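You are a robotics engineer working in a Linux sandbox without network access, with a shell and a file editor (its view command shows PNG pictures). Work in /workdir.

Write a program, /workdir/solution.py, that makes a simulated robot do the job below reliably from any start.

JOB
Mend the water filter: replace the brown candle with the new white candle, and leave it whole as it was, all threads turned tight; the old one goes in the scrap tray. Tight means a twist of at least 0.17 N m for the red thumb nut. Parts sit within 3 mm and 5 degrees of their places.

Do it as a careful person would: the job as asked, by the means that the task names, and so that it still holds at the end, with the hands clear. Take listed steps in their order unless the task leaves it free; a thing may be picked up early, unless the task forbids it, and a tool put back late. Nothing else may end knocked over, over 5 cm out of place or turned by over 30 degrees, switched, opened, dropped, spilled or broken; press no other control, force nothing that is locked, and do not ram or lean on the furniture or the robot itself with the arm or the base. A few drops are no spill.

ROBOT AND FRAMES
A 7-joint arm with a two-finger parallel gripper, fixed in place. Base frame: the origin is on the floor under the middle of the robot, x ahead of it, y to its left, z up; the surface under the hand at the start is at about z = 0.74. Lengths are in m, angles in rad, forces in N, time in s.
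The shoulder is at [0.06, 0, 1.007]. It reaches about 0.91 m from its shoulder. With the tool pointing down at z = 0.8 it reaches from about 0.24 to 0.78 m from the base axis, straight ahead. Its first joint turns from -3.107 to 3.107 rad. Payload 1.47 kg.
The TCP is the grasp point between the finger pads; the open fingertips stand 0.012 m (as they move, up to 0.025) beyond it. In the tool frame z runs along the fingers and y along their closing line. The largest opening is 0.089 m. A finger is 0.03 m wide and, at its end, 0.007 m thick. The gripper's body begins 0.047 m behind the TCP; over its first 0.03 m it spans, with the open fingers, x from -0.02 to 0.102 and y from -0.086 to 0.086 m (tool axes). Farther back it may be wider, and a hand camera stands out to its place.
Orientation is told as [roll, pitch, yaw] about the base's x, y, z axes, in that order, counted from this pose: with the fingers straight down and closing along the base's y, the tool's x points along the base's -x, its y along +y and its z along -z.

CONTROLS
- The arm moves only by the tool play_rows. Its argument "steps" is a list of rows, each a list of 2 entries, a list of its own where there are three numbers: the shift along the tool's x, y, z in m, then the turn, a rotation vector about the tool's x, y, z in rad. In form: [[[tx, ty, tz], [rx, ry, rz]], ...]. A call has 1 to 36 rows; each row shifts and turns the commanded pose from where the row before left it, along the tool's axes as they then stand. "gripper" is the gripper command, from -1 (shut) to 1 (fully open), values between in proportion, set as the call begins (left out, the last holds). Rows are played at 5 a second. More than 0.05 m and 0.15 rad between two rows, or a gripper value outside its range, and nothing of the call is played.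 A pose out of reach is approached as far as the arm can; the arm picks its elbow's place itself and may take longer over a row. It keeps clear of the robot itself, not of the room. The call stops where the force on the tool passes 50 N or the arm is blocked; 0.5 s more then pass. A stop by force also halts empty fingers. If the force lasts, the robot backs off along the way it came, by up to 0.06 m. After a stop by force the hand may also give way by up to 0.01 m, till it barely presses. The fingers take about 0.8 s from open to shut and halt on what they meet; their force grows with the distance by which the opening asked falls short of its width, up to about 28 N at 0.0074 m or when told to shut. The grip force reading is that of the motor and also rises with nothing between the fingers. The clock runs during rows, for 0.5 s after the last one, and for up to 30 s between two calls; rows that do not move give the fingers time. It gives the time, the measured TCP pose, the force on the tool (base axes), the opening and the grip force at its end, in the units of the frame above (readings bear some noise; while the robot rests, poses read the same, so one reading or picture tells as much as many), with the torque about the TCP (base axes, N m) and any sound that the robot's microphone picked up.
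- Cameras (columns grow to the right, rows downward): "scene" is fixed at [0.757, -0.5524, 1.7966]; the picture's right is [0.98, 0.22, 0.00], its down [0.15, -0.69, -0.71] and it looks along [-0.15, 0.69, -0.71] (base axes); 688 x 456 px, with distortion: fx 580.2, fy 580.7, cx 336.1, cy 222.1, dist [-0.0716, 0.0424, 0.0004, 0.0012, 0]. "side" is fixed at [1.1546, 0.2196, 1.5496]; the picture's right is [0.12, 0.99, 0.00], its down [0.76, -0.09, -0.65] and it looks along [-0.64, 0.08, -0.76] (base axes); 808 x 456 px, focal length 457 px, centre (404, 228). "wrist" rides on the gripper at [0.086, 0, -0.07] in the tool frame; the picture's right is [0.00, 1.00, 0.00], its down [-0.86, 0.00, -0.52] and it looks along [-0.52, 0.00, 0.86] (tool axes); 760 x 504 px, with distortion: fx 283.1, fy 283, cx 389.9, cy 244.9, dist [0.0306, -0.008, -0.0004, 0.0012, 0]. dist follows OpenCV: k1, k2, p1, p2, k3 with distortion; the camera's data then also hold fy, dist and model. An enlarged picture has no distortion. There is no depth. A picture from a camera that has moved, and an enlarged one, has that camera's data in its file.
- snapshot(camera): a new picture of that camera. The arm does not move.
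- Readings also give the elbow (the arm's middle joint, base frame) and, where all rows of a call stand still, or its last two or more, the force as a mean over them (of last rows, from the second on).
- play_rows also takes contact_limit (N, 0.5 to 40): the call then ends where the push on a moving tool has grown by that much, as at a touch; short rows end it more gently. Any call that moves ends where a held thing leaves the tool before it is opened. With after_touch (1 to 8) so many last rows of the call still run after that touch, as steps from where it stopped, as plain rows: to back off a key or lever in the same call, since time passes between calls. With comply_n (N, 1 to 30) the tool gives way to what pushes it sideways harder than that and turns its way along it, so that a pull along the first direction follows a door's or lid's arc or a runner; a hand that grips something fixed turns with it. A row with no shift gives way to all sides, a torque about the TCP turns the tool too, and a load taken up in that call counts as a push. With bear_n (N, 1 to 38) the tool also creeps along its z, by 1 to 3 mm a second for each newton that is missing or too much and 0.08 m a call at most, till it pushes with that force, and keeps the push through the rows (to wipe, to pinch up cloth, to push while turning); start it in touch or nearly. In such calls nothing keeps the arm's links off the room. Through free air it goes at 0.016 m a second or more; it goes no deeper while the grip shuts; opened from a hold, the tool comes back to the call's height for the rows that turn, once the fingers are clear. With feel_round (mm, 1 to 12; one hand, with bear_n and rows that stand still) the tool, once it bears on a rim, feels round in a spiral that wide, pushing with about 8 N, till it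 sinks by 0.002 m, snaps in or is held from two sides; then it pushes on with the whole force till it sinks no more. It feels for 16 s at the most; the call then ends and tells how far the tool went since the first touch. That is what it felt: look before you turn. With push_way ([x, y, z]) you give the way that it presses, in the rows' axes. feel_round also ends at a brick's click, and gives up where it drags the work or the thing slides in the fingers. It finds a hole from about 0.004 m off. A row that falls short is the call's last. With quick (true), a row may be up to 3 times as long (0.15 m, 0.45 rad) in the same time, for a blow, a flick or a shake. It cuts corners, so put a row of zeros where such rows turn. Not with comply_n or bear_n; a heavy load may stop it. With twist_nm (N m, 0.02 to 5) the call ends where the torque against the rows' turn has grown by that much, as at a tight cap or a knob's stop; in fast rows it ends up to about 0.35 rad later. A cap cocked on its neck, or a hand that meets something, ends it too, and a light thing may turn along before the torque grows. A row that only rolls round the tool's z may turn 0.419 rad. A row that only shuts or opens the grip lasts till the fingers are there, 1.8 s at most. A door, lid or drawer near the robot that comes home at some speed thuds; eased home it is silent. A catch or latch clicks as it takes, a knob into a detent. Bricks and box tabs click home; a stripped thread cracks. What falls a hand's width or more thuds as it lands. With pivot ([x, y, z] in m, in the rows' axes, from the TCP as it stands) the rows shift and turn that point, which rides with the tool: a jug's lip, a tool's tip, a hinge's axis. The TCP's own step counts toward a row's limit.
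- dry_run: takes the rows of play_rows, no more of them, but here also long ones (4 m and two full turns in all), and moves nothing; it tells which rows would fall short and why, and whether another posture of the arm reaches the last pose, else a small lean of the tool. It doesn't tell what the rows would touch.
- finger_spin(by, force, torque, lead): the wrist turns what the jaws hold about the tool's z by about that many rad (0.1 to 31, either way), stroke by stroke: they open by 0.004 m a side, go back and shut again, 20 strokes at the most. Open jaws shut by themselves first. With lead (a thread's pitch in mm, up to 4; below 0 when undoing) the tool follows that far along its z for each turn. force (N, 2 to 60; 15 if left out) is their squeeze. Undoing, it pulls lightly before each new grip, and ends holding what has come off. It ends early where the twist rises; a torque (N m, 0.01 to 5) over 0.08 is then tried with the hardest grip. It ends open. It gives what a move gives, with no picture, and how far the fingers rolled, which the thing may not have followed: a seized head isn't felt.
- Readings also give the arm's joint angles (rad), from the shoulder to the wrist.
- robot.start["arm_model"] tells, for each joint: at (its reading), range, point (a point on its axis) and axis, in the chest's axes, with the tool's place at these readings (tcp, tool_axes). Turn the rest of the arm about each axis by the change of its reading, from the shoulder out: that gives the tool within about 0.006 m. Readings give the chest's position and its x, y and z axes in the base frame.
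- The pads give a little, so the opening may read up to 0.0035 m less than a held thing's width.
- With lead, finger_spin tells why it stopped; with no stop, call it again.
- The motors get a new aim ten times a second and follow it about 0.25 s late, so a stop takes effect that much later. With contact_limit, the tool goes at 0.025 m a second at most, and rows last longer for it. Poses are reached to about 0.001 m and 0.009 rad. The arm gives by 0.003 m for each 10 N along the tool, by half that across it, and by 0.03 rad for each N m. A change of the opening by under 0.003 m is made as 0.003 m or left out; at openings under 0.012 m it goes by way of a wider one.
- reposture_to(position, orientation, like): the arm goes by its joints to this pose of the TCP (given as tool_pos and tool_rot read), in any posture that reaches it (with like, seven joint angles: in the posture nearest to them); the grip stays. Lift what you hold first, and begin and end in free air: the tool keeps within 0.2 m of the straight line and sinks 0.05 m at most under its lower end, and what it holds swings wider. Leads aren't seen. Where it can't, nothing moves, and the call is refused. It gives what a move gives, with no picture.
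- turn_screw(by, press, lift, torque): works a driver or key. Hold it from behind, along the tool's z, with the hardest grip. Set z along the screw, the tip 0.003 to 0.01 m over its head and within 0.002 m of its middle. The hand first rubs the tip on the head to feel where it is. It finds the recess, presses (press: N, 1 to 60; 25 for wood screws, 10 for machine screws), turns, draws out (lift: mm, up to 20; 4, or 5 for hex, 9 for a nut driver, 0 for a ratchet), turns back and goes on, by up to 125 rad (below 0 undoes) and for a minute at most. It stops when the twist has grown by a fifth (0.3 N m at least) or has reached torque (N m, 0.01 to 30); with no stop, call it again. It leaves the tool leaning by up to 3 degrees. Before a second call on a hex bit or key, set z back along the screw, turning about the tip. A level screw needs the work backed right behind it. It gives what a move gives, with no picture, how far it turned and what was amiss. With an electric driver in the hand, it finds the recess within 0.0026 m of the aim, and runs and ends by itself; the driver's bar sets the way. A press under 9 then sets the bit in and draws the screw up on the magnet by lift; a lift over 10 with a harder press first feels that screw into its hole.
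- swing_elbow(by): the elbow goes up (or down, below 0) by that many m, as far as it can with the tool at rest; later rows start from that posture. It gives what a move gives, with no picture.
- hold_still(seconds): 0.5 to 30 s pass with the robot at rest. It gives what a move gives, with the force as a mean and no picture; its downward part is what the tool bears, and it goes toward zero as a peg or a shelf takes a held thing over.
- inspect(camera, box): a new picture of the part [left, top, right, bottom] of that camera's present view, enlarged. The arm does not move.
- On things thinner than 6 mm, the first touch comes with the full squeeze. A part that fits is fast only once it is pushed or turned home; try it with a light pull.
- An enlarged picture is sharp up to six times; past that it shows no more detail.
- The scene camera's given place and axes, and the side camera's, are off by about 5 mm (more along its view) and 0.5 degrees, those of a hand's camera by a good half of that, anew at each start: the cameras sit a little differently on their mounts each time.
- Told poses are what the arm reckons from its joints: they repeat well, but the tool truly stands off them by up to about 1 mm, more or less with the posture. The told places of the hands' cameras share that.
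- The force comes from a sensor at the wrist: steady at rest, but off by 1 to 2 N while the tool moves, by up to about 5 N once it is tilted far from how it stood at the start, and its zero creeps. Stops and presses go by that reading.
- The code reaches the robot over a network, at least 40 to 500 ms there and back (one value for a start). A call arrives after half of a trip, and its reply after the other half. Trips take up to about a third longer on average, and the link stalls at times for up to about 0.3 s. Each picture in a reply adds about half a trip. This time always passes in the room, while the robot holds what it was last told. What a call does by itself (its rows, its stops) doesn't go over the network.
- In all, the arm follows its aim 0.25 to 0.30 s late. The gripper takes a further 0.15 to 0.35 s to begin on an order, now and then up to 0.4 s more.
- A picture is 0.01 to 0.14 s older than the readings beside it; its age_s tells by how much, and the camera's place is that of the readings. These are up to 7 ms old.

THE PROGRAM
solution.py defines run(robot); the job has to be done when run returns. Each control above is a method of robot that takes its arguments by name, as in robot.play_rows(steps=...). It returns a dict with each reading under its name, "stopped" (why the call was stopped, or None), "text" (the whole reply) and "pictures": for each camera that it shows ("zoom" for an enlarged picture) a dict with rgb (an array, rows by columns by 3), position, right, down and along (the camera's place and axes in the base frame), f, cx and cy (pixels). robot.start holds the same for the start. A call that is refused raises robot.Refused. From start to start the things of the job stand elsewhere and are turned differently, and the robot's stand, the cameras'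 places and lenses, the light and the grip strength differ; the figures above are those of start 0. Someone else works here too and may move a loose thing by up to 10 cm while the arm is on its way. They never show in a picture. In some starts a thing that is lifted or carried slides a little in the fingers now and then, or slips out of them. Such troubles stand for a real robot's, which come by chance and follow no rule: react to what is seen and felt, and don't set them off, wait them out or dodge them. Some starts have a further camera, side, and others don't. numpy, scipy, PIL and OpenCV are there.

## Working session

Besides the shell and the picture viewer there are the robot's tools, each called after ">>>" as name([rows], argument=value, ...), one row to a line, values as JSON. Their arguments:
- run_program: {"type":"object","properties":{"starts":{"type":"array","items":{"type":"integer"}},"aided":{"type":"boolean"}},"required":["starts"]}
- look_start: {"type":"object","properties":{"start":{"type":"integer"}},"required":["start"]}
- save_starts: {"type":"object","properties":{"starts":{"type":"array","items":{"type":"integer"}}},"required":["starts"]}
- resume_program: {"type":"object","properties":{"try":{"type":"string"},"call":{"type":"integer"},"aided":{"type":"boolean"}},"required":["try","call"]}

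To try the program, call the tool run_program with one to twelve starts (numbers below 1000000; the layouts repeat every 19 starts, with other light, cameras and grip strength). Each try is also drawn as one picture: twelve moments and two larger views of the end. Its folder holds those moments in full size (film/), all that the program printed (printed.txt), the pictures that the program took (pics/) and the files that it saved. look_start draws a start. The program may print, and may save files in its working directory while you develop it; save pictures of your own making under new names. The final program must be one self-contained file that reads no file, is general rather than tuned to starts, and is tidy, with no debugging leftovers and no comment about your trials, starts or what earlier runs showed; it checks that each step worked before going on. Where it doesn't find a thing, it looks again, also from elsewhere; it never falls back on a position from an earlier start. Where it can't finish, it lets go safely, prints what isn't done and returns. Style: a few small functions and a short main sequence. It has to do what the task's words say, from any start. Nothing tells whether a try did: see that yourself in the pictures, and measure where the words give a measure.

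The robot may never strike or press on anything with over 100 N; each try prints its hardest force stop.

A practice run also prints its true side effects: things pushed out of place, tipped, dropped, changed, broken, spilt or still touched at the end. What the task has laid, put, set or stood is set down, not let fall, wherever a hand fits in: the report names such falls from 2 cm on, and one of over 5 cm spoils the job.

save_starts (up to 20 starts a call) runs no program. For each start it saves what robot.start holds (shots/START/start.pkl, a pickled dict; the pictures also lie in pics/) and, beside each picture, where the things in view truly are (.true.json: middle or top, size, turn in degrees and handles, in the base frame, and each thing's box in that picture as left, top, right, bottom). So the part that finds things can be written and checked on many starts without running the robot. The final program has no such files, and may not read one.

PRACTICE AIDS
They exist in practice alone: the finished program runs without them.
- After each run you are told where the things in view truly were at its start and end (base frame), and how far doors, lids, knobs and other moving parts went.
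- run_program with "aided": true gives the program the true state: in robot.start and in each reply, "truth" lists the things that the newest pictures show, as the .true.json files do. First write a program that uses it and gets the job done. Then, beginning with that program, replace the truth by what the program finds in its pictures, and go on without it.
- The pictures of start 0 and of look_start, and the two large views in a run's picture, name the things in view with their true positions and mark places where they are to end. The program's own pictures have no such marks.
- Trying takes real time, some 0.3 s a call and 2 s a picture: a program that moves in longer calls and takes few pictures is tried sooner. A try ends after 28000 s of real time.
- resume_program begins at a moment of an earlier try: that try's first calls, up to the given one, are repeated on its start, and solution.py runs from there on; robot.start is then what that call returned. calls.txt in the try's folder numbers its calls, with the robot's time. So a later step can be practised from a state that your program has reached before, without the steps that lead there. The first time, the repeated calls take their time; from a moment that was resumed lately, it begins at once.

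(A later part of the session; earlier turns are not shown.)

View /workdir/w/m.png

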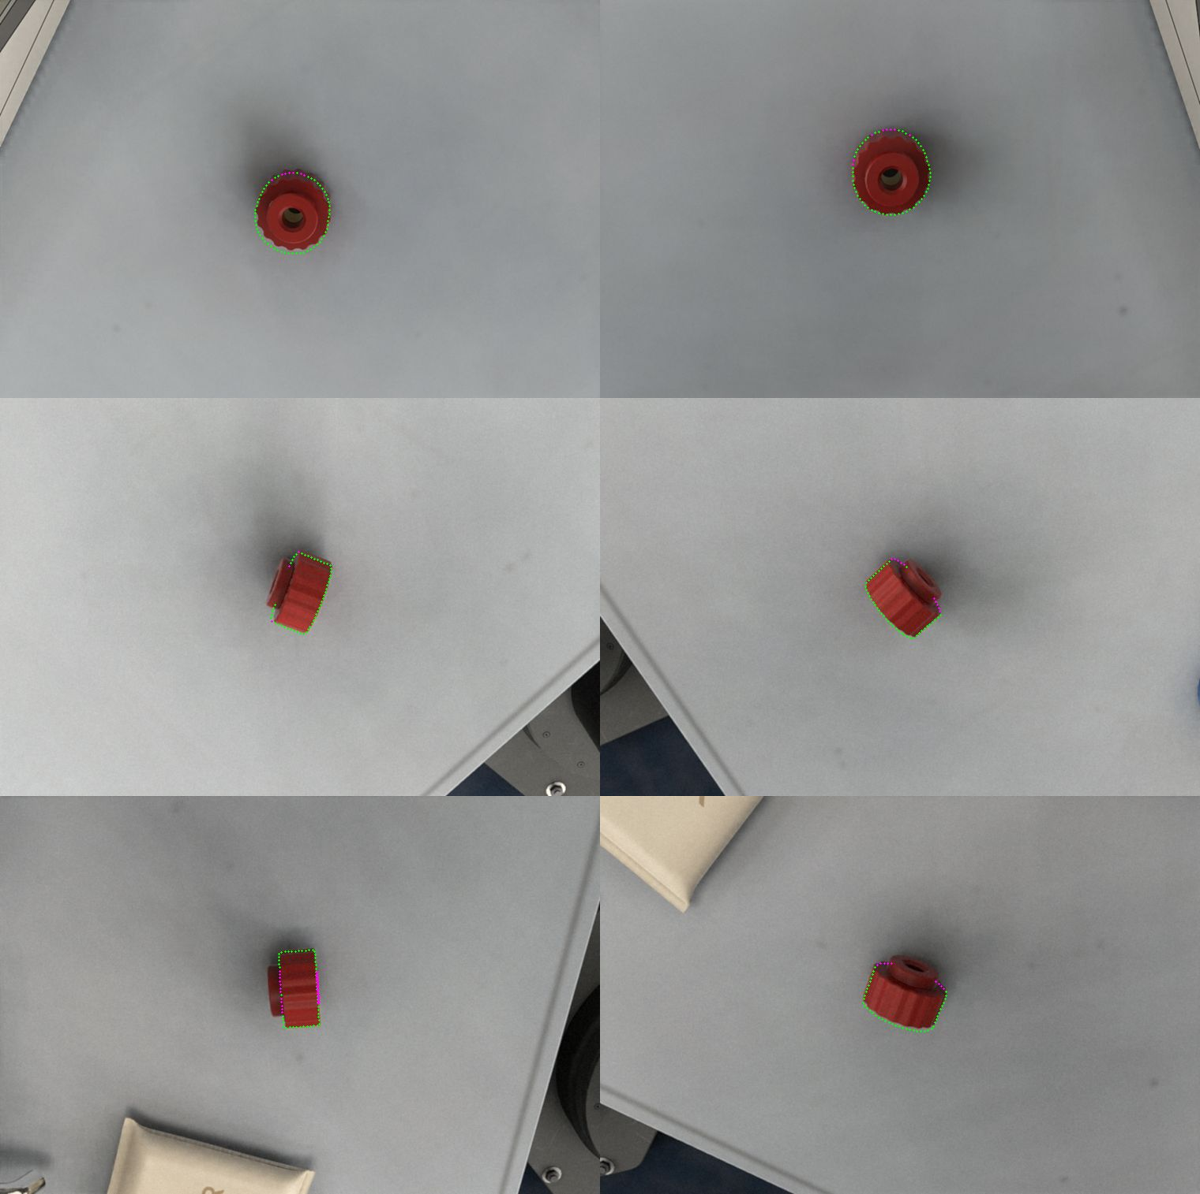

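```bash
cd /workdir && ls src w | head -80 && wc -l src/*.py && cat src/a_shapes.py
```

```text
src:
a_shapes.py
b_sight.py
c_arm.py
d_bench.py
e_job.py
z_debug.py
z_exp1.py
z_exp2.py
z_exp3.py
z_inject.py
z_state.py

w:
build.sh
dev.py
lib0.py
m.png
m1.png
m2.png
mont.py
ortho.py
recs.py
solution_015.py
state.py
stats.py
sub.py
t1.py
t2.py
t3.py
t4.py
t5.py
t6.py
t7.py
t8.py
t9.py
tw.py
  182 src/a_shapes.py
  199 src/b_sight.py
  129 src/c_arm.py
  164 src/d_bench.py
  474 src/e_job.py
  112 src/z_debug.py
   49 src/z_exp1.py
   34 src/z_exp2.py
   11 src/z_exp3.py
   36 src/z_inject.py
    8 src/z_state.py
 1398 total
"""Mend the water filter: swap its brown candle for the white one.

Every part is a few coloured convex solids. Their outlines are fitted to the pictures to find the
parts, to see how they sit in the fingers and to check each step.
"""
from contextlib import suppress
from functools import partial
from itertools import chain, combinations, islice, product
from operator import itemgetter

import cv2
import numpy as np
from numpy.linalg import inv, norm
from scipy.spatial import ConvexHull
from scipy.spatial.transform import Rotation

TABLE = 0.74
SHOULDER = np.array([0.06, 0, 1.007])
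UP = np.array([0, 0, 1.0])
YAWS = np.arange(24) * np.pi / 12


class Mishap(Exception):
    """A move went wrong; the step can be tried again."""


class Stuck(Exception):
    """A step can't be done."""


# ---------------------------------------------------------------- frames and shapes

def frame(xyz=(0, 0, 0), yaw=0.0, pitch=0.0, roll=0.0):
    pose = np.eye(4)
    pose[:3, :3] = Rotation.from_euler('xyz', [roll, pitch, yaw]).as_matrix()
    pose[:3, 3] = xyz
    return pose


def moved(pose, shift, turn=(0, 0, 0)):
    """The pose shifted, and turned about its origin, in the axes that it is given in."""
    out = pose.copy()
    out[:3, :3] = cv2.Rodrigues(np.asarray(turn, float))[0] @ pose[:3, :3]
    out[:3, 3] += shift
    return out


def apply(pose, points):
    return np.asarray(points) @ pose[:3, :3].T + pose[:3, 3]


def wrap(angle, period=2 * np.pi):
    return (angle + period / 2) % period - period / 2


def heading(vector):
    return np.arctan2(vector[1], vector[0])


def tilt(pose):
    return np.arccos(np.clip(pose[2, 2], -1, 1))


class Solid:
    """A convex body; traced if its outline shows as the end of its colour, hollow if it hides nothing."""

    def __init__(self, colour, points, traced=True, hollow=False):
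        self.colour, self.points, self.traced, self.hollow = colour, np.array(points, float), traced, hollow
        self.planes = np.unique(ConvexHull(self.points).equations.round(7), axis=0)
        self.inside = np.concatenate([share * self.points + (1 - share) * self.points.mean(0) for share in (0.3, 0.7)])

    def at(self, pose, traced=True):
        return Solid(self.colour, apply(pose, self.points), self.traced and traced, self.hollow)

    def crossed(self, eye, targets):
        """How far along the way from eye to each target the body begins; inf if it is missed."""
        rate = (targets - eye) @ self.planes[:, :3].T + 1e-12
        share = -(self.planes[:, :3] @ eye + self.planes[:, 3]) / rate
        enter = np.where(rate < 0, share, 0).max(1)
        return np.where(enter < np.where(rate > 0, share, np.inf).min(1), enter, np.inf)


def lathe(colour, profile, **kind):
    turn = np.linspace(0, 2 * np.pi, 32 if kind.get('traced', True) else 12, endpoint=False)
    return Solid(colour, [(r * np.cos(a), r * np.sin(a), z) for r, z in profile for a in turn], **kind)


def rod(colour, radius, low, high, **kind):
    return lathe(colour, [(radius, low), (radius, high)], **kind)


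def block(colour, xs, ys, zs, **kind):
    return Solid(colour, list(product(xs, ys, zs)), **kind)


def traced(solids):
    return [solid for solid in solids if solid.traced]


def corners(solids):
    return np.concatenate([solid.points for solid in solids])


def middle(solids):
    return (corners(solids).min(0) + corners(solids).max(0)) / 2


def lowest(pose, solids):
    return apply(pose, corners(solids))[:, 2].min()


def settled(pose, solids):
    """The pose in which a thing that is let go comes to stand or lie."""
    axis = np.cross(pose[:3, 2], UP)
    level = moved(pose, 0, wrap(tilt(pose), np.pi / 2) * axis / (norm(axis) + 1e-9))
    return moved(level, (lowest(pose, solids) - lowest(level, solids)) * UP)


class Part:
    """A piece of the filter. Its frame has the origin in the middle of its foot.

    seat: its place on the base. entry: how far above that it first meets its peg or studs.
    width: what the fingers span. hold: the heights at which they take it, standing and lying.
    depth: how far beyond the TCP that point is held. room: the radius it needs on the table.
    """

    def __init__(self, solids, seat, entry, width, hold, depth, room):
        self.solids, self.seat, self.entry = solids, frame(seat), entry
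        self.width, self.hold, self.depth, self.room = width, hold, depth, room


STUD, PLATE, FILTER_TOP = 0.046, 0.03, 0.148
THREAD, LEAD = 0.0063, 0.001 / (2 * np.pi)
NUTS = ('left nut', 'right nut')


def thumb_nut(x):
    solids = [rod('red', 0.0117, 0.004, 0.015), rod('brass', 0.00485, 0.015, 0.0152),
              rod('boss', 0.006, 0, 0.004, traced=False)]
    return Part(solids, (x, 0, 0.133), 0.015, 0.024, (0.009, 0.0095), 0.018, 0.05)


def candle(colour):
    body = [(0.018, 0.0083), (0.018, 0.0706), (0.017, 0.074), (0.0134, 0.078), (0.004, 0.08)]
    solids = [rod('blue', 0.0183, 0, 0.0083), lathe(colour, body)]
    return Part(solids, (0, 0, PLATE), 0.023, 0.036, (0.061, 0.05), 0.014, 0.07)


def housing():
    solids = [block('blue', (-0.06, 0.06), (-0.0139, 0.0139), (0.0917, 0.103)),
              rod('glass', 0.028, 0, 0.0917, traced=False, hollow=True)]
    return Part(solids, (0, 0, PLATE), 0.027, 0.056, (0.074, 0.05), 0.015, 0.08)


PARTS = {'left nut': thumb_nut(-STUD), 'right nut': thumb_nut(STUD), 'housing': housing(),
         'brown candle': candle('brown'), 'white candle': candle('white')}
SHAPES = {name: part.solids for name, part in PARTS.items()}
SHAPES['tray'] = [block('black', (-0.055, 0.055), (-0.06, 0.06), (0, 0.021), hollow=True)]
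SHAPES['base'] = [
    rod('blue', 0.0333, PLATE, PLATE + 0.009, hollow=True),
    rod('brass', 0.0033, 0.05, 0.069).at(frame((0, 0, 0.021), roll=-np.pi / 2)),
    block('white', (-0.072, 0.072), (-0.051, 0.051), (0, PLATE), traced=False),
    rod('steel', 0.003, 0, 0.03, traced=False).at(frame((0, -0.05, 0.02), roll=np.pi / 2)),
    *(rod('steel', 0.0035, PLATE, FILTER_TOP, traced=False).at(frame((x, 0, 0))) for x in (-STUD, STUD))]


def fingertip(opening):
    """How far the fingers end beyond the TCP."""
    return np.interp(opening, [0.03, 0.056, 0.075, 0.089], [0.0245, 0.021, 0.017, 0.012])


def hand_shape(opening):
    """Fingers, body, wrist, motor and camera, in the hand's frame: z up the hand, the camera at -x."""
    tip, inner = -fingertip(opening), opening / 2 - 0.0005
    side = [(inner, tip), (inner + 0.009, tip), (inner + 0.018, tip + 0.012), (inner, 0.047),
            (inner + 0.045, 0.047)]
    fingers = [Solid('hand', [(x, sign * y, z) for x in (-0.0155, 0.0155) for y, z in side])
               for sign in (-1, 1)]
    return fingers + [block('hand', (-0.021, 0.021), (-0.065, 0.065), (0.047, 0.15)),
                      block('hand', (-0.055, 0.055), (-0.055, 0.055), (0.15, 0.3)),
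                      block('hand', (0.02, 0.052), (-0.025, 0.025), (0.08, 0.15)),
                      block('hand', (-0.102, -0.06), (-0.016, 0.016), (0.047, 0.1))]
```

```bash
cd /workdir && cat src/b_sight.py src/c_arm.py
```

```text
# ---------------------------------------------------------------- pictures

def ramp(values, low, high):
    return np.clip((values - low) / (high - low), 0, 1)


def grey_gains(rgb):
    """The channel gains that turn the table, the bluest of the pale things in view, plain grey."""
    pixels = rgb.reshape(-1, 3) + 1.0
    pale = pixels[(pixels.min(1) > 100) & (pixels.max(1) < 1.4 * pixels.min(1))]
    warmth = np.log(pale[:, 0] / pale[:, 2])
    table = np.median(pale[warmth < np.percentile(warmth, 10) + 0.04], axis=0)
    return table[1] / table


def colour_maps(rgb):
    """How much each pixel is of each colour, from 0 to 1."""
    r, g, b = cv2.split(cv2.GaussianBlur(rgb, (0, 0), 0.6))
    warmth, hue = (r - b) / (r + 15), (g - b) / np.maximum(r - b, 1)
    strong = ramp(warmth, 0.3, 0.55)
    return {
        'red': ramp((r - g) / (r + 15), 0.2, 0.55) * ramp(hue, 0.26, 0.14),
        'brown': strong * ramp(hue, 0.14, 0.24) * ramp(hue, 0.56, 0.46),
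        'brass': strong * ramp(hue, 0.42, 0.58),
        'blue': np.maximum(ramp((b - r) / (b + 40), 0.17, 0.36), ramp(b - r, 15, 32) * ramp(b, 85, 110)),
        'white': ramp(warmth, 0.02, 0.085) * ramp(warmth, 0.4, 0.28) * ramp(g, 40, 70),
        'black': ramp(g, 85, 52) * ramp(abs(r - b) / (g + 30), 0.25, 0.15),
        'table': ramp(abs(warmth), 0.075, 0.045) * ramp(g, 70, 100),
    }


def camera_pose(picture):
    pose = frame(picture['position'])
    axes = np.column_stack([picture['right'], picture['down'], picture['along']])
    pose[:3, :3] = Rotation.from_matrix(axes).as_matrix()
    return pose


class View:
    """A picture, its camera, and the solids that ride with the camera and stand in its way."""

    def __init__(self, picture, gains, mount=np.eye(4), hand=()):
        self.camera, self.hand = camera_pose(picture) @ mount, list(hand)
        self.focal = np.array([picture['f'], picture.get('fy') or picture['f']])
        self.centre = np.array([picture['cx'], picture['cy']])
        self.dist = np.zeros(5) if picture.get('dist') is None else np.array(picture['dist'], float)
        self.rgb = np.float32(picture['rgb']) * np.float32(gains)
        self.size = np.array(self.rgb.shape[1::-1])
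        self.maps = colour_maps(self.rgb)

    def project(self, points, camera=None):
        """The pixels of the points, and the size of a pixel at each, in m."""
        camera = self.camera if camera is None else camera
        local = (np.atleast_2d(points) - camera[:3, 3]) @ camera[:3, :3]
        depth = np.maximum(local[:, 2], 1e-3)
        x, y = np.clip(local[:, :2].T / depth, -1.8, 1.8)
        k1, k2, p1, p2, k3 = self.dist
        r2 = np.minimum(x * x + y * y, 3)
        bulge = 1 + r2 * (k1 + r2 * (k2 + r2 * k3))
        flat = np.column_stack([x * bulge + 2 * p1 * x * y + p2 * (r2 + 2 * x * x),
                                y * bulge + 2 * p2 * x * y + p1 * (r2 + 2 * y * y)])
        return flat * self.focal + self.centre, depth / self.focal[0]

    def at_height(self, pixel, z):
        """The point at height z that a pixel shows."""
        flat = ((np.array(pixel, float) - self.centre) / self.focal).reshape(1, 1, 2)
        ray = self.camera[:3, :3] @ np.append(cv2.undistortPoints(flat, np.eye(3), self.dist), 1)
        return self.camera[:3, 3] + ray * (z - self.camera[2, 3]) / min(ray[2], -1e-3)

    def sight(self, points, others):
        """Which points lie in the picture and behind no other solid, and the colour that each lies on."""
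        pixels = self.project(points)[0]
        nearest, colours = np.full(len(pixels), np.inf), np.full(len(pixels), None)
        for solid, pose in [*others, *self.hand]:
            if not solid.hollow:
                back = inv(pose)
                begins = solid.crossed(apply(back, self.camera[:3, 3]), apply(back, points))
                colours[begins < nearest] = solid.colour
                nearest = np.minimum(nearest, begins)
        return ((pixels > 2) & (pixels < self.size - 3)).all(1) & (nearest > 0.996), colours

    def sample(self, image, pixels):
        return cv2.remap(image, np.float32(pixels), None, cv2.INTER_LINEAR, borderMode=cv2.BORDER_REPLICATE)

    def blobs(self, colour, least=12):
        """The middles and areas, in pixels, of the patches of a colour."""
        _, _, stats, middles = cv2.connectedComponentsWithStats(np.uint8(self.maps[colour] > 0.5))
        return [(pixel, area) for pixel, area in zip(middles[1:], stats[1:, cv2.CC_STAT_AREA]) if area >= least]

    def cover(self, solids, pose):
        """A quick measure of how well the insides of the solids have their colours."""
        return sum(self.sample(self.maps[solid.colour], self.project(apply(pose, solid.inside))[0][None]).mean()
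                   for solid in traced(solids))

    def outline(self, solid, pose, count=64):
        """Points round a solid's outline, in its own frame, and the outward normals in the picture."""
        pixels = self.project(apply(pose, solid.points))[0]
        start = cv2.convexHull(np.float32(pixels), returnPoints=False).ravel()
        end = np.roll(start, -1)
        side = pixels[end] - pixels[start]
        length = norm(side, axis=1) + 1e-9
        run = np.cumsum(length)
        along = (np.arange(count) + 0.5) / count * run[-1]
        k = np.searchsorted(run, along)
        share = ((run[k] - along) / length[k])[:, None]
        points = solid.points[start[k]] * share + solid.points[end[k]] * (1 - share)
        return points, side[k, ::-1] * [1, -1] / length[k, None]

    def edges(self, colour, pixels, normals, span, alike):
        """How far along each normal the colour ends, in pixels within span, and whether it does.

        Where the ground is of a like colour, a step in brightness counts as its end.
        """
        ticks, pace = np.arange(-20, 21), max(span / 16, 0.5)
        lines = pixels[:, None] + normals[:, None] * (ticks * pace)[:, None]
        width = 4 if pace < 1 else 2
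        shade, rgb = self.sample(self.maps[colour], lines), self.sample(self.rgb, lines)

        def mean(values, inner, outer):
            kernel = np.float32([[inner] * width + [0] + [outer] * width]) / width
            return cv2.filter2D(values, -1, kernel, borderType=cv2.BORDER_REPLICATE)
        step = mean(shade, 1, 0) * ramp(abs(mean(np.log(rgb[..., 1] + 10), 1, -1)), 0, 0.12)
        drop = np.maximum(mean(shade, 1, -1), 0.8 * step * alike[:, None])
        best = (drop * np.exp(-(ticks * pace / span) ** 2 / 2)).argmax(1)
        weight = ((np.gradient(rgb, axis=1) ** 2).sum(2) + 1e-6) * (abs(ticks - ticks[best, None]) <= width)
        return (weight @ ticks) / weight.sum(1) * pace, drop[np.arange(len(best)), best] > 0.35

    def matches(self, solids, pose, others, reach):
        """For each solid in sight: outline points, normals, edge pixels, and which have an edge."""
        for solid in traced(solids):
            points, normals = self.outline(solid, pose)
            rest = [*others, *((other, pose) for other in solids if other is not solid)]
            seen, ground = self.sight(apply(pose, points), rest)
            seen &= self.sight(apply(pose, 0.94 * points + 0.06 * solid.points.mean(0)), rest)[0]
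            if seen.sum() >= 6:
                points, normals = points[seen], normals[seen]
                pixels, scale = self.project(apply(pose, points))
                offset, found = self.edges(solid.colour, pixels, normals, max(reach / scale.mean(), 2.5),
                                           ground[seen] == solid.colour)
                yield points, normals, pixels + normals * offset[:, None], found


FINE = (0.012, 0.012, 0.008, 0.005, 0.003, 0.002, 0.0015, 0.0015)
COARSE = (0.016, 0.01, 0.005)
FLAT = (0.01, 0.01, 0, 0, 0, 0.2)
FREE = (0.01, 0.01, 0.004, 0.15, 0.15, 0.3)
PEGGED = (0.0003, 0.0003, 0.005, 0, 0, 0.005)
SCORE = itemgetter(0)


def fit(views, solids, pose, slack, others=(), axes=np.eye(4), mount_slack=(0,) * 6, reaches=FINE):
    """Move the pose till the outlines of the solids lie on the edges in the pictures.

    slack tells how far it may shift along and turn about the given axes, mount_slack the same for
    the camera on its mount. Gives the share of the outlines that fits, the pose and the mount.
    """
    slack = np.array([*slack, *mount_slack], float)
    told, local = [view.camera for view in views], inv(axes) @ pose

    def state(x):
        steps = (x * slack).reshape(4, 3)
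        return axes @ moved(local, *steps[:2]), moved(np.eye(4), *steps[2:])

    def misfit(x, pairs):
        pose, mount = state(x)
        gaps = []
        for view, camera, points, normals, goal, _ in pairs:
            pixels, scale = view.project(apply(pose, points), camera @ mount)
            gaps.append(((pixels - goal) * normals).sum(1) * scale / np.hypot(0.0002, 0.6 * scale))
        return np.concatenate(gaps)

    x, free, score = np.zeros(12), np.flatnonzero(slack), 0.0
    for reach in reaches:
        pose, mount = state(x)
        for view, camera in zip(views, told):
            view.camera = camera @ mount
        pairs = [(view, camera, *match) for view, camera in zip(views, told)
                 for match in view.matches(solids, pose, others, reach)]
        if not pairs:
            return 0.0, pose, mount
        found, gap = np.concatenate([pair[-1] for pair in pairs]), misfit(x, pairs)
        slope = np.column_stack([misfit(x + 0.01 * np.eye(12)[k], pairs) - gap for k in free]) / 0.01
        step = np.zeros(len(free))
        for _ in range(4):
            weight = 0.1 * found / (1 + ((gap + slope @ step) * 0.0008 / reach) ** 2)
            step = -np.linalg.solve(slope.T * weight @ slope + np.eye(len(free)), slope.T * weight @ gap + x[free])
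        x[free] += step
        score = (found & (abs(gap + slope @ step) < 3)).sum() / (len(found) + 10)
    return score, *state(x)


def best_fit(views, solids, guesses, slack, others=(), axes=np.eye(4)):
    """The best score and pose that any of the guesses leads to."""
    rough = [fit(views, solids, guess, slack, others, axes, reaches=COARSE) for guess in guesses]
    rough.sort(key=SCORE, reverse=True)
    fine = [fit(views, solids, pose, slack, others, axes, reaches=FINE[2:])[:2] for _, pose, _ in rough[:6]]
    return max(fine, key=SCORE, default=(0.0, None))


# ---------------------------------------------------------------- arm

TOOL_AXES = np.array([-1, 1, -1])
STILL = [[0, 0, 0], [0, 0, 0]]


def mid_yaw(xyz):
    """The hand's yaw at the middle of the wrist's range; its camera then points away from the robot."""
    return heading(np.asarray(xyz) - SHOULDER) - np.pi


def angles(pose):
    """Yaw, pitch and roll of a pose of the hand, the yaw counted within the wrist's range."""
    roll, pitch, yaw = Rotation.from_matrix(pose[:3, :3]).as_euler('xyz')
    return np.array([mid_yaw(pose[:3, 3]) + wrap(yaw - mid_yaw(pose[:3, 3])), pitch, roll])


def wrist_turn(pose):
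    return abs(angles(pose)[0] - mid_yaw(pose[:3, 3]))


def facing(xyz, yaw):
    """An upright pose of the hand, as near to this yaw as the wrist can turn."""
    return frame(xyz, np.clip(yaw, mid_yaw(xyz) - 2.8, mid_yaw(xyz) + 2.8))


def overreach(pose):
    """By how much the wrist would have to stand farther from the shoulder than it can."""
    wrist = apply(pose, (0, 0, 0.247)) - SHOULDER
    return max(0.0, np.hypot(norm(wrist[:2]) - 0.076, wrist[2]) - 0.64)


def inward(xyz):
    """The level direction from a point toward the robot."""
    return frame(yaw=mid_yaw(xyz))[:3, 0]


def drawn_in(pose, fits):
    """The pose, moved toward the robot till it fits."""
    while not fits(pose) and norm((pose[:3, 3] - SHOULDER)[:2]) > 0.3:
        pose = moved(pose, 0.004 * inward(pose[:3, 3]))
    return pose


def within_reach(pose):
    return drawn_in(pose, lambda pose: not overreach(pose))


class Arm:
    """Moves the hand. Its poses are those of the TCP, with z up the hand and the camera at -x."""

    def __init__(self, robot):
        self.robot, self.reading, self.width = robot, robot.start, None

    @property
    def pose(self):
        return frame(self.reading['tool_pos'], *self.reading['tool_rot'][::-1])

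    @property
    def twist(self):
        return self.reading['wrist_torque'][2]

    def play(self, rows, **options):
        """Play rows; true if all were played."""
        for k in range(0, len(rows), 36):
            self.reading = self.robot.play_rows(steps=rows[k:k + 36], **options)
            if self.width and (self.reading['opening'] < self.width - 0.008
                               or 'left the tool' in str(self.reading['stopped'])):
                self.width = None
                raise Mishap('it slipped in the fingers')
            if self.reading['stopped']:
                return False
        return True

    def rows_to(self, goal, pace=0.04, turn=0.14):
        start = self.pose
        first, shift, swing = angles(start), goal[:3, 3] - start[:3, 3], angles(goal) - angles(start)
        count = int(max(norm(shift) / pace, norm(swing) / turn)) + 1
        path = [frame(start[:3, 3] + shift * s, *(first + swing * s)) for s in np.linspace(0, 1, count + 1)]
        steps = [inv(a) @ b for a, b in zip(path, path[1:])]
        return [[(TOOL_AXES * step[:3, 3]).tolist(),
                 (TOOL_AXES * Rotation.from_matrix(step[:3, :3]).as_rotvec()).tolist()] for step in steps]

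    def can_reach(self, goal):
        return 'would fall short' not in self.robot.dry_run(steps=self.rows_to(goal, 0.1, 0.3))

    def go(self, goal, pace=0.04, exact=False):
        """Move through free air."""
        for _ in range(3 if exact else 1):
            error = inv(goal) @ self.pose
            if norm(error[:3, 3]) < 0.0003 and norm(error[:3, :3] - np.eye(3)) < 0.004:
                return
            if not self.play(self.rows_to(goal, pace) + [STILL]):
                raise Mishap(f'the arm was stopped: {self.reading["stopped"]}')

    def touch(self, goal, pace=0.005, force=4):
        """Move gently; true if something was met on the way."""
        return not self.play(self.rows_to(goal, pace), contact_limit=force)

    def spin(self, angle, rise=0.0, pace=0.41, **options):
        """Turn about the hand's axis, anticlockwise from above; true if nothing stopped it."""
        count = int(abs(angle) / pace) + 1
        return self.play([[[0, 0, -rise / count], [0, 0, -angle / count]]] * count, **options)

    def open(self, width=0.089):
        self.width = None
        self.play([STILL], gripper=float(min(2 * width / 0.089 - 1, 1)))

    def shut(self, width):
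        """Grip a thing of this width."""
        self.play([STILL], gripper=-1)
        if abs(self.reading['opening'] - width) > 0.005:
            raise Mishap('the fingers did not close on it')
        self.width = width

    def still_holds(self):
        """Let the fingers settle, and tell whether anything is between them."""
        self.width = None
        self.play([STILL] * 5)
        self.width = self.reading['opening'] if self.reading['opening'] > 0.01 else None
        return bool(self.width)

    def unwind(self, goal):
        """Go to the pose with the elbow up and the wrist within its range."""
        yaw, out = angles(goal)[0], mid_yaw(goal[:3, 3]) + np.pi
        self.reading = self.robot.reposture_to(position=goal[:3, 3].tolist(), orientation=[0, 0, float(wrap(yaw))],
                                               like=[float(out), 0, 0, 1.8, 0, 1.4, float(out - yaw - np.pi)])
```

```bash
cd /workdir && cat src/d_bench.py
```

```text
# ---------------------------------------------------------------- what stands where

CELL = 0.004
GRID = np.dstack(np.meshgrid(np.arange(-0.1, 1.1, CELL), np.arange(-0.8, 0.9, CELL), [TABLE]))
OUT = norm((GRID - SHOULDER)[..., :2], axis=2)
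UNSEEN, BARE, TALL, OTHER = range(4)


def cells(points):
    """The column and row of the table's grid under each point."""
    index = np.round((np.atleast_2d(points)[:, :2] - GRID[0, 0, :2]) / CELL).astype(np.int32)
    return np.clip(index, 0, np.int32(GRID.shape[1::-1]) - 1)


def under(grid, points):
    return grid[tuple(cells(points).T[::-1])]


def inset(mask):
    """How far inside the mask each cell lies, in m."""
    return cv2.distanceTransform(np.uint8(mask), cv2.DIST_L2, 5) * CELL


class Bench:
    """The poses of the things as last seen, and a map of the rest of the table."""

    def __init__(self):
        self.poses = {}
        self.ground = np.full(GRID.shape[:2], UNSEEN, np.uint8)

    def seat(self, name):
        return self.poses['base'] @ PARTS[name].seat

    def over(self, name, point, half):
        """Whether the point lies within a rectangle round the middle of a thing."""
        return name in self.poses and (abs(apply(inv(self.poses[name]), point)[:2]) < half).all()

    def middle(self, name, pose=None):
        return apply(self.poses[name] if pose is None else pose, middle(SHAPES[name]))

    def above_seat(self, name):
        """How far straight above its place on the base a part stands; inf if it is elsewhere."""
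        offset = inv(self.seat(name)) @ self.poses[name]
        return offset[2, 3] if norm(offset[:2, 3]) < 0.003 and tilt(offset) < 0.09 else np.inf

    def riders(self, name):
        """The parts that move with a thing."""
        return [part for part in PARTS if name == 'base' and part in self.poses and self.above_seat(part) < 0.012]

    def solids(self, name):
        """A thing's solids, with those of its riders, in its own frame."""
        return SHAPES[name] + [solid.at(inv(self.poses[name]) @ self.poses[part], 'candle' not in part)
                               for part in self.riders(name) for solid in SHAPES[part]]

    def others(self, name=None):
        """All solids but those of this thing and its riders, each with its pose."""
        own = [name, *self.riders(name)]
        return [(solid, pose) for other, pose in self.poses.items() if other not in own for solid in SHAPES[other]]

    def put(self, name, pose):
        for part in self.riders(name):
            self.poses[part] = pose @ inv(self.poses[name]) @ self.poses[part]
        self.poses[name] = pose

    def chart(self, view):
        """Note which of the table near the camera is bare, and where pale things stand up from it."""
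        near = norm(GRID[..., :2] - view.camera[:2, 3], axis=2) < 0.45
        near[near] = view.sight(GRID[near], [])[0]
        near = inset(near) > 0.02
        near[near] = view.sight(GRID[near], self.others())[0]
        pixels = view.project(GRID[near])[0].round().astype(int).T[::-1]
        bare = cv2.blur(view.maps['table'], (5, 5))[tuple(pixels)] > 0.5
        self.ground[near] = np.where(bare, BARE, np.where(view.rgb[..., 0][tuple(pixels)] > 80, TALL, OTHER))

    def heights(self, but=None):
        """The height of the known things over the table's grid."""
        heights = np.full(GRID.shape[:2], TABLE, np.float32)
        placed = [apply(pose, solid.points) for solid, pose in self.others(but)]
        for points in sorted(placed, key=lambda points: points[:, 2].max()):
            cv2.fillConvexPoly(heights, cv2.convexHull(cells(points)), float(points[:, 2].max()))
        return heights

    def crowding(self, name, opening):
        """A function that tells how badly the hand, at a pose, crowds things other than this one."""
        share = np.linspace(0, 1, 11)[:, None]
        hand = np.concatenate([a + share * (b - a) for solid in hand_shape(opening)
                               for a, b in combinations(solid.points, 2)])
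        known = self.heights(name)
        layers = [(10, known), (2, cv2.dilate(known, np.ones((3, 3)))), (0.5, cv2.dilate(known, np.ones((9, 9)))),
                  (1, TABLE + np.minimum(3 * inset(self.ground == TALL), 0.3))]

        def cost(pose):
            points = apply(pose, hand)
            return sum(weight * max(0, (under(layer, points) - points[:, 2]).max()) for weight, layer in layers)
        return cost

    def patches(self, kind):
        """How deep each cell lies in an unknown thing of this kind, with any print on it filled in."""
        filled = cv2.morphologyEx(np.uint8(self.ground == kind), cv2.MORPH_CLOSE, np.ones((7, 7)))
        return inset(filled & (self.heights() < TABLE + 0.001))

    def headroom(self):
        """How far each cell is from anything so large that it may stand higher than the filter."""
        return inset((self.patches(TALL) < 0.055) | (OUT < 0.35)) - 0.055

    def brink(self):
        """How far each cell is from the table's edge."""
        return inset(self.patches(OTHER) < 0.055) - 0.055

    def room(self, but=None):
        """How far each cell is from the nearest thing or edge."""
        return inset((cv2.medianBlur(self.ground, 5) == BARE) & (self.heights(but) < TABLE + 0.001))

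    def free_spots(self, name):
        """Bare spots for a part, the best first: roomy, near the filter and far from the table's edge."""
        lack = PARTS[name].room - self.room(name)
        cost = (norm(GRID - self.poses['base'][:3, 3], axis=2) + 20 * np.maximum(lack, 0)
                + 2 * np.maximum(0.11 - self.headroom(), 0) + 2 * np.maximum(0.16 - self.brink(), 0))
        if name in NUTS and 'housing' in self.riders('base'):
            cost += sum(0.5 * (norm(GRID - kept, axis=2) < 0.1) for kept in self.free_spots('housing')[:1])
        good = (lack < 0.018) & (OUT > 0.32) & (OUT < 0.62)
        return list(GRID[good][cost[good].argsort()[:400:10]])

    def guesses(self, name, view):
        """For each patch of one of a thing's colours: poses, standing or fallen, that would explain it."""
        solids, others = self.solids(name), self.others(name)
        turns = [frame(yaw=yaw) for yaw in (YAWS[:1] if name in PARTS and name != 'housing' else YAWS)]
        if name in PARTS:
            turns += [frame(yaw=yaw, roll=np.pi / 2) for yaw in YAWS[::2]] + [frame(roll=np.pi)] * (name in NUTS)
        likely = (self.patches(TALL) < 0.04) & (inset(self.ground != BARE) < 0.09) | (name == 'base')
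        keys = [solid for solid in traced(solids) if solid.colour != 'brass' or name == 'base']
        for solid, floor in product(keys, (TABLE, TABLE + PLATE) if name in PARTS else (TABLE,)):
            size = np.prod(np.sort(np.ptp(solid.points, axis=0))[1:])
            rests = [moved(turn, (floor - lowest(turn, solids)) * UP) for turn in turns]
            centres = [apply(rest, middle([solid])) for rest in rests]
            for pixel, area in view.blobs(solid.colour):
                point = view.at_height(pixel, centres[0][2])
                if (0.08 < area * view.project(point)[1][0] ** 2 / size < 2.5
                        and 0.2 < norm(point - SHOULDER) < 0.95 and under(likely, point)[0]
                        and (floor == TABLE or self.over('base', point, (0.08, 0.06)))
                        and view.sight([point], others)[1][0] != solid.colour):
                    yield [moved(rest, view.at_height(pixel, centre[2]) - centre)
                           for rest, centre in zip(rests, centres)]

    def locate(self, name, view):
        """Search a picture for a thing; gives the best score and pose."""
        solids = self.solids(name)
        guesses = [pose for group in self.guesses(name, view)
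                   for pose in sorted(group, key=lambda pose: -view.cover(solids, pose))[:3]]
        return best_fit([view], solids, guesses, FLAT, self.others(name))

    def pinpoint(self, name, views, clue):
        """The same in views from two sides, near a likely pose; a part may also be stuck above that."""
        solids, others = self.solids(name), self.others(name)
        guesses = [pose for view in views for group in self.guesses(name, view) for pose in group
                   if norm(self.middle(name, pose) - self.middle(name, clue)) < 0.06]
        if name not in PARTS:
            return best_fit(views, solids, guesses, FLAT, others)
        raised = [moved(clue, rise * UP) for rise in (0, 0.012, 0.025)]
        score, askew = best_fit(views, solids, guesses + raised, FREE, others)
        return max((score - 0.03, askew), best_fit(views, solids, guesses, FLAT, others),
                   best_fit(views, solids, raised, PEGGED, others), key=SCORE)
```

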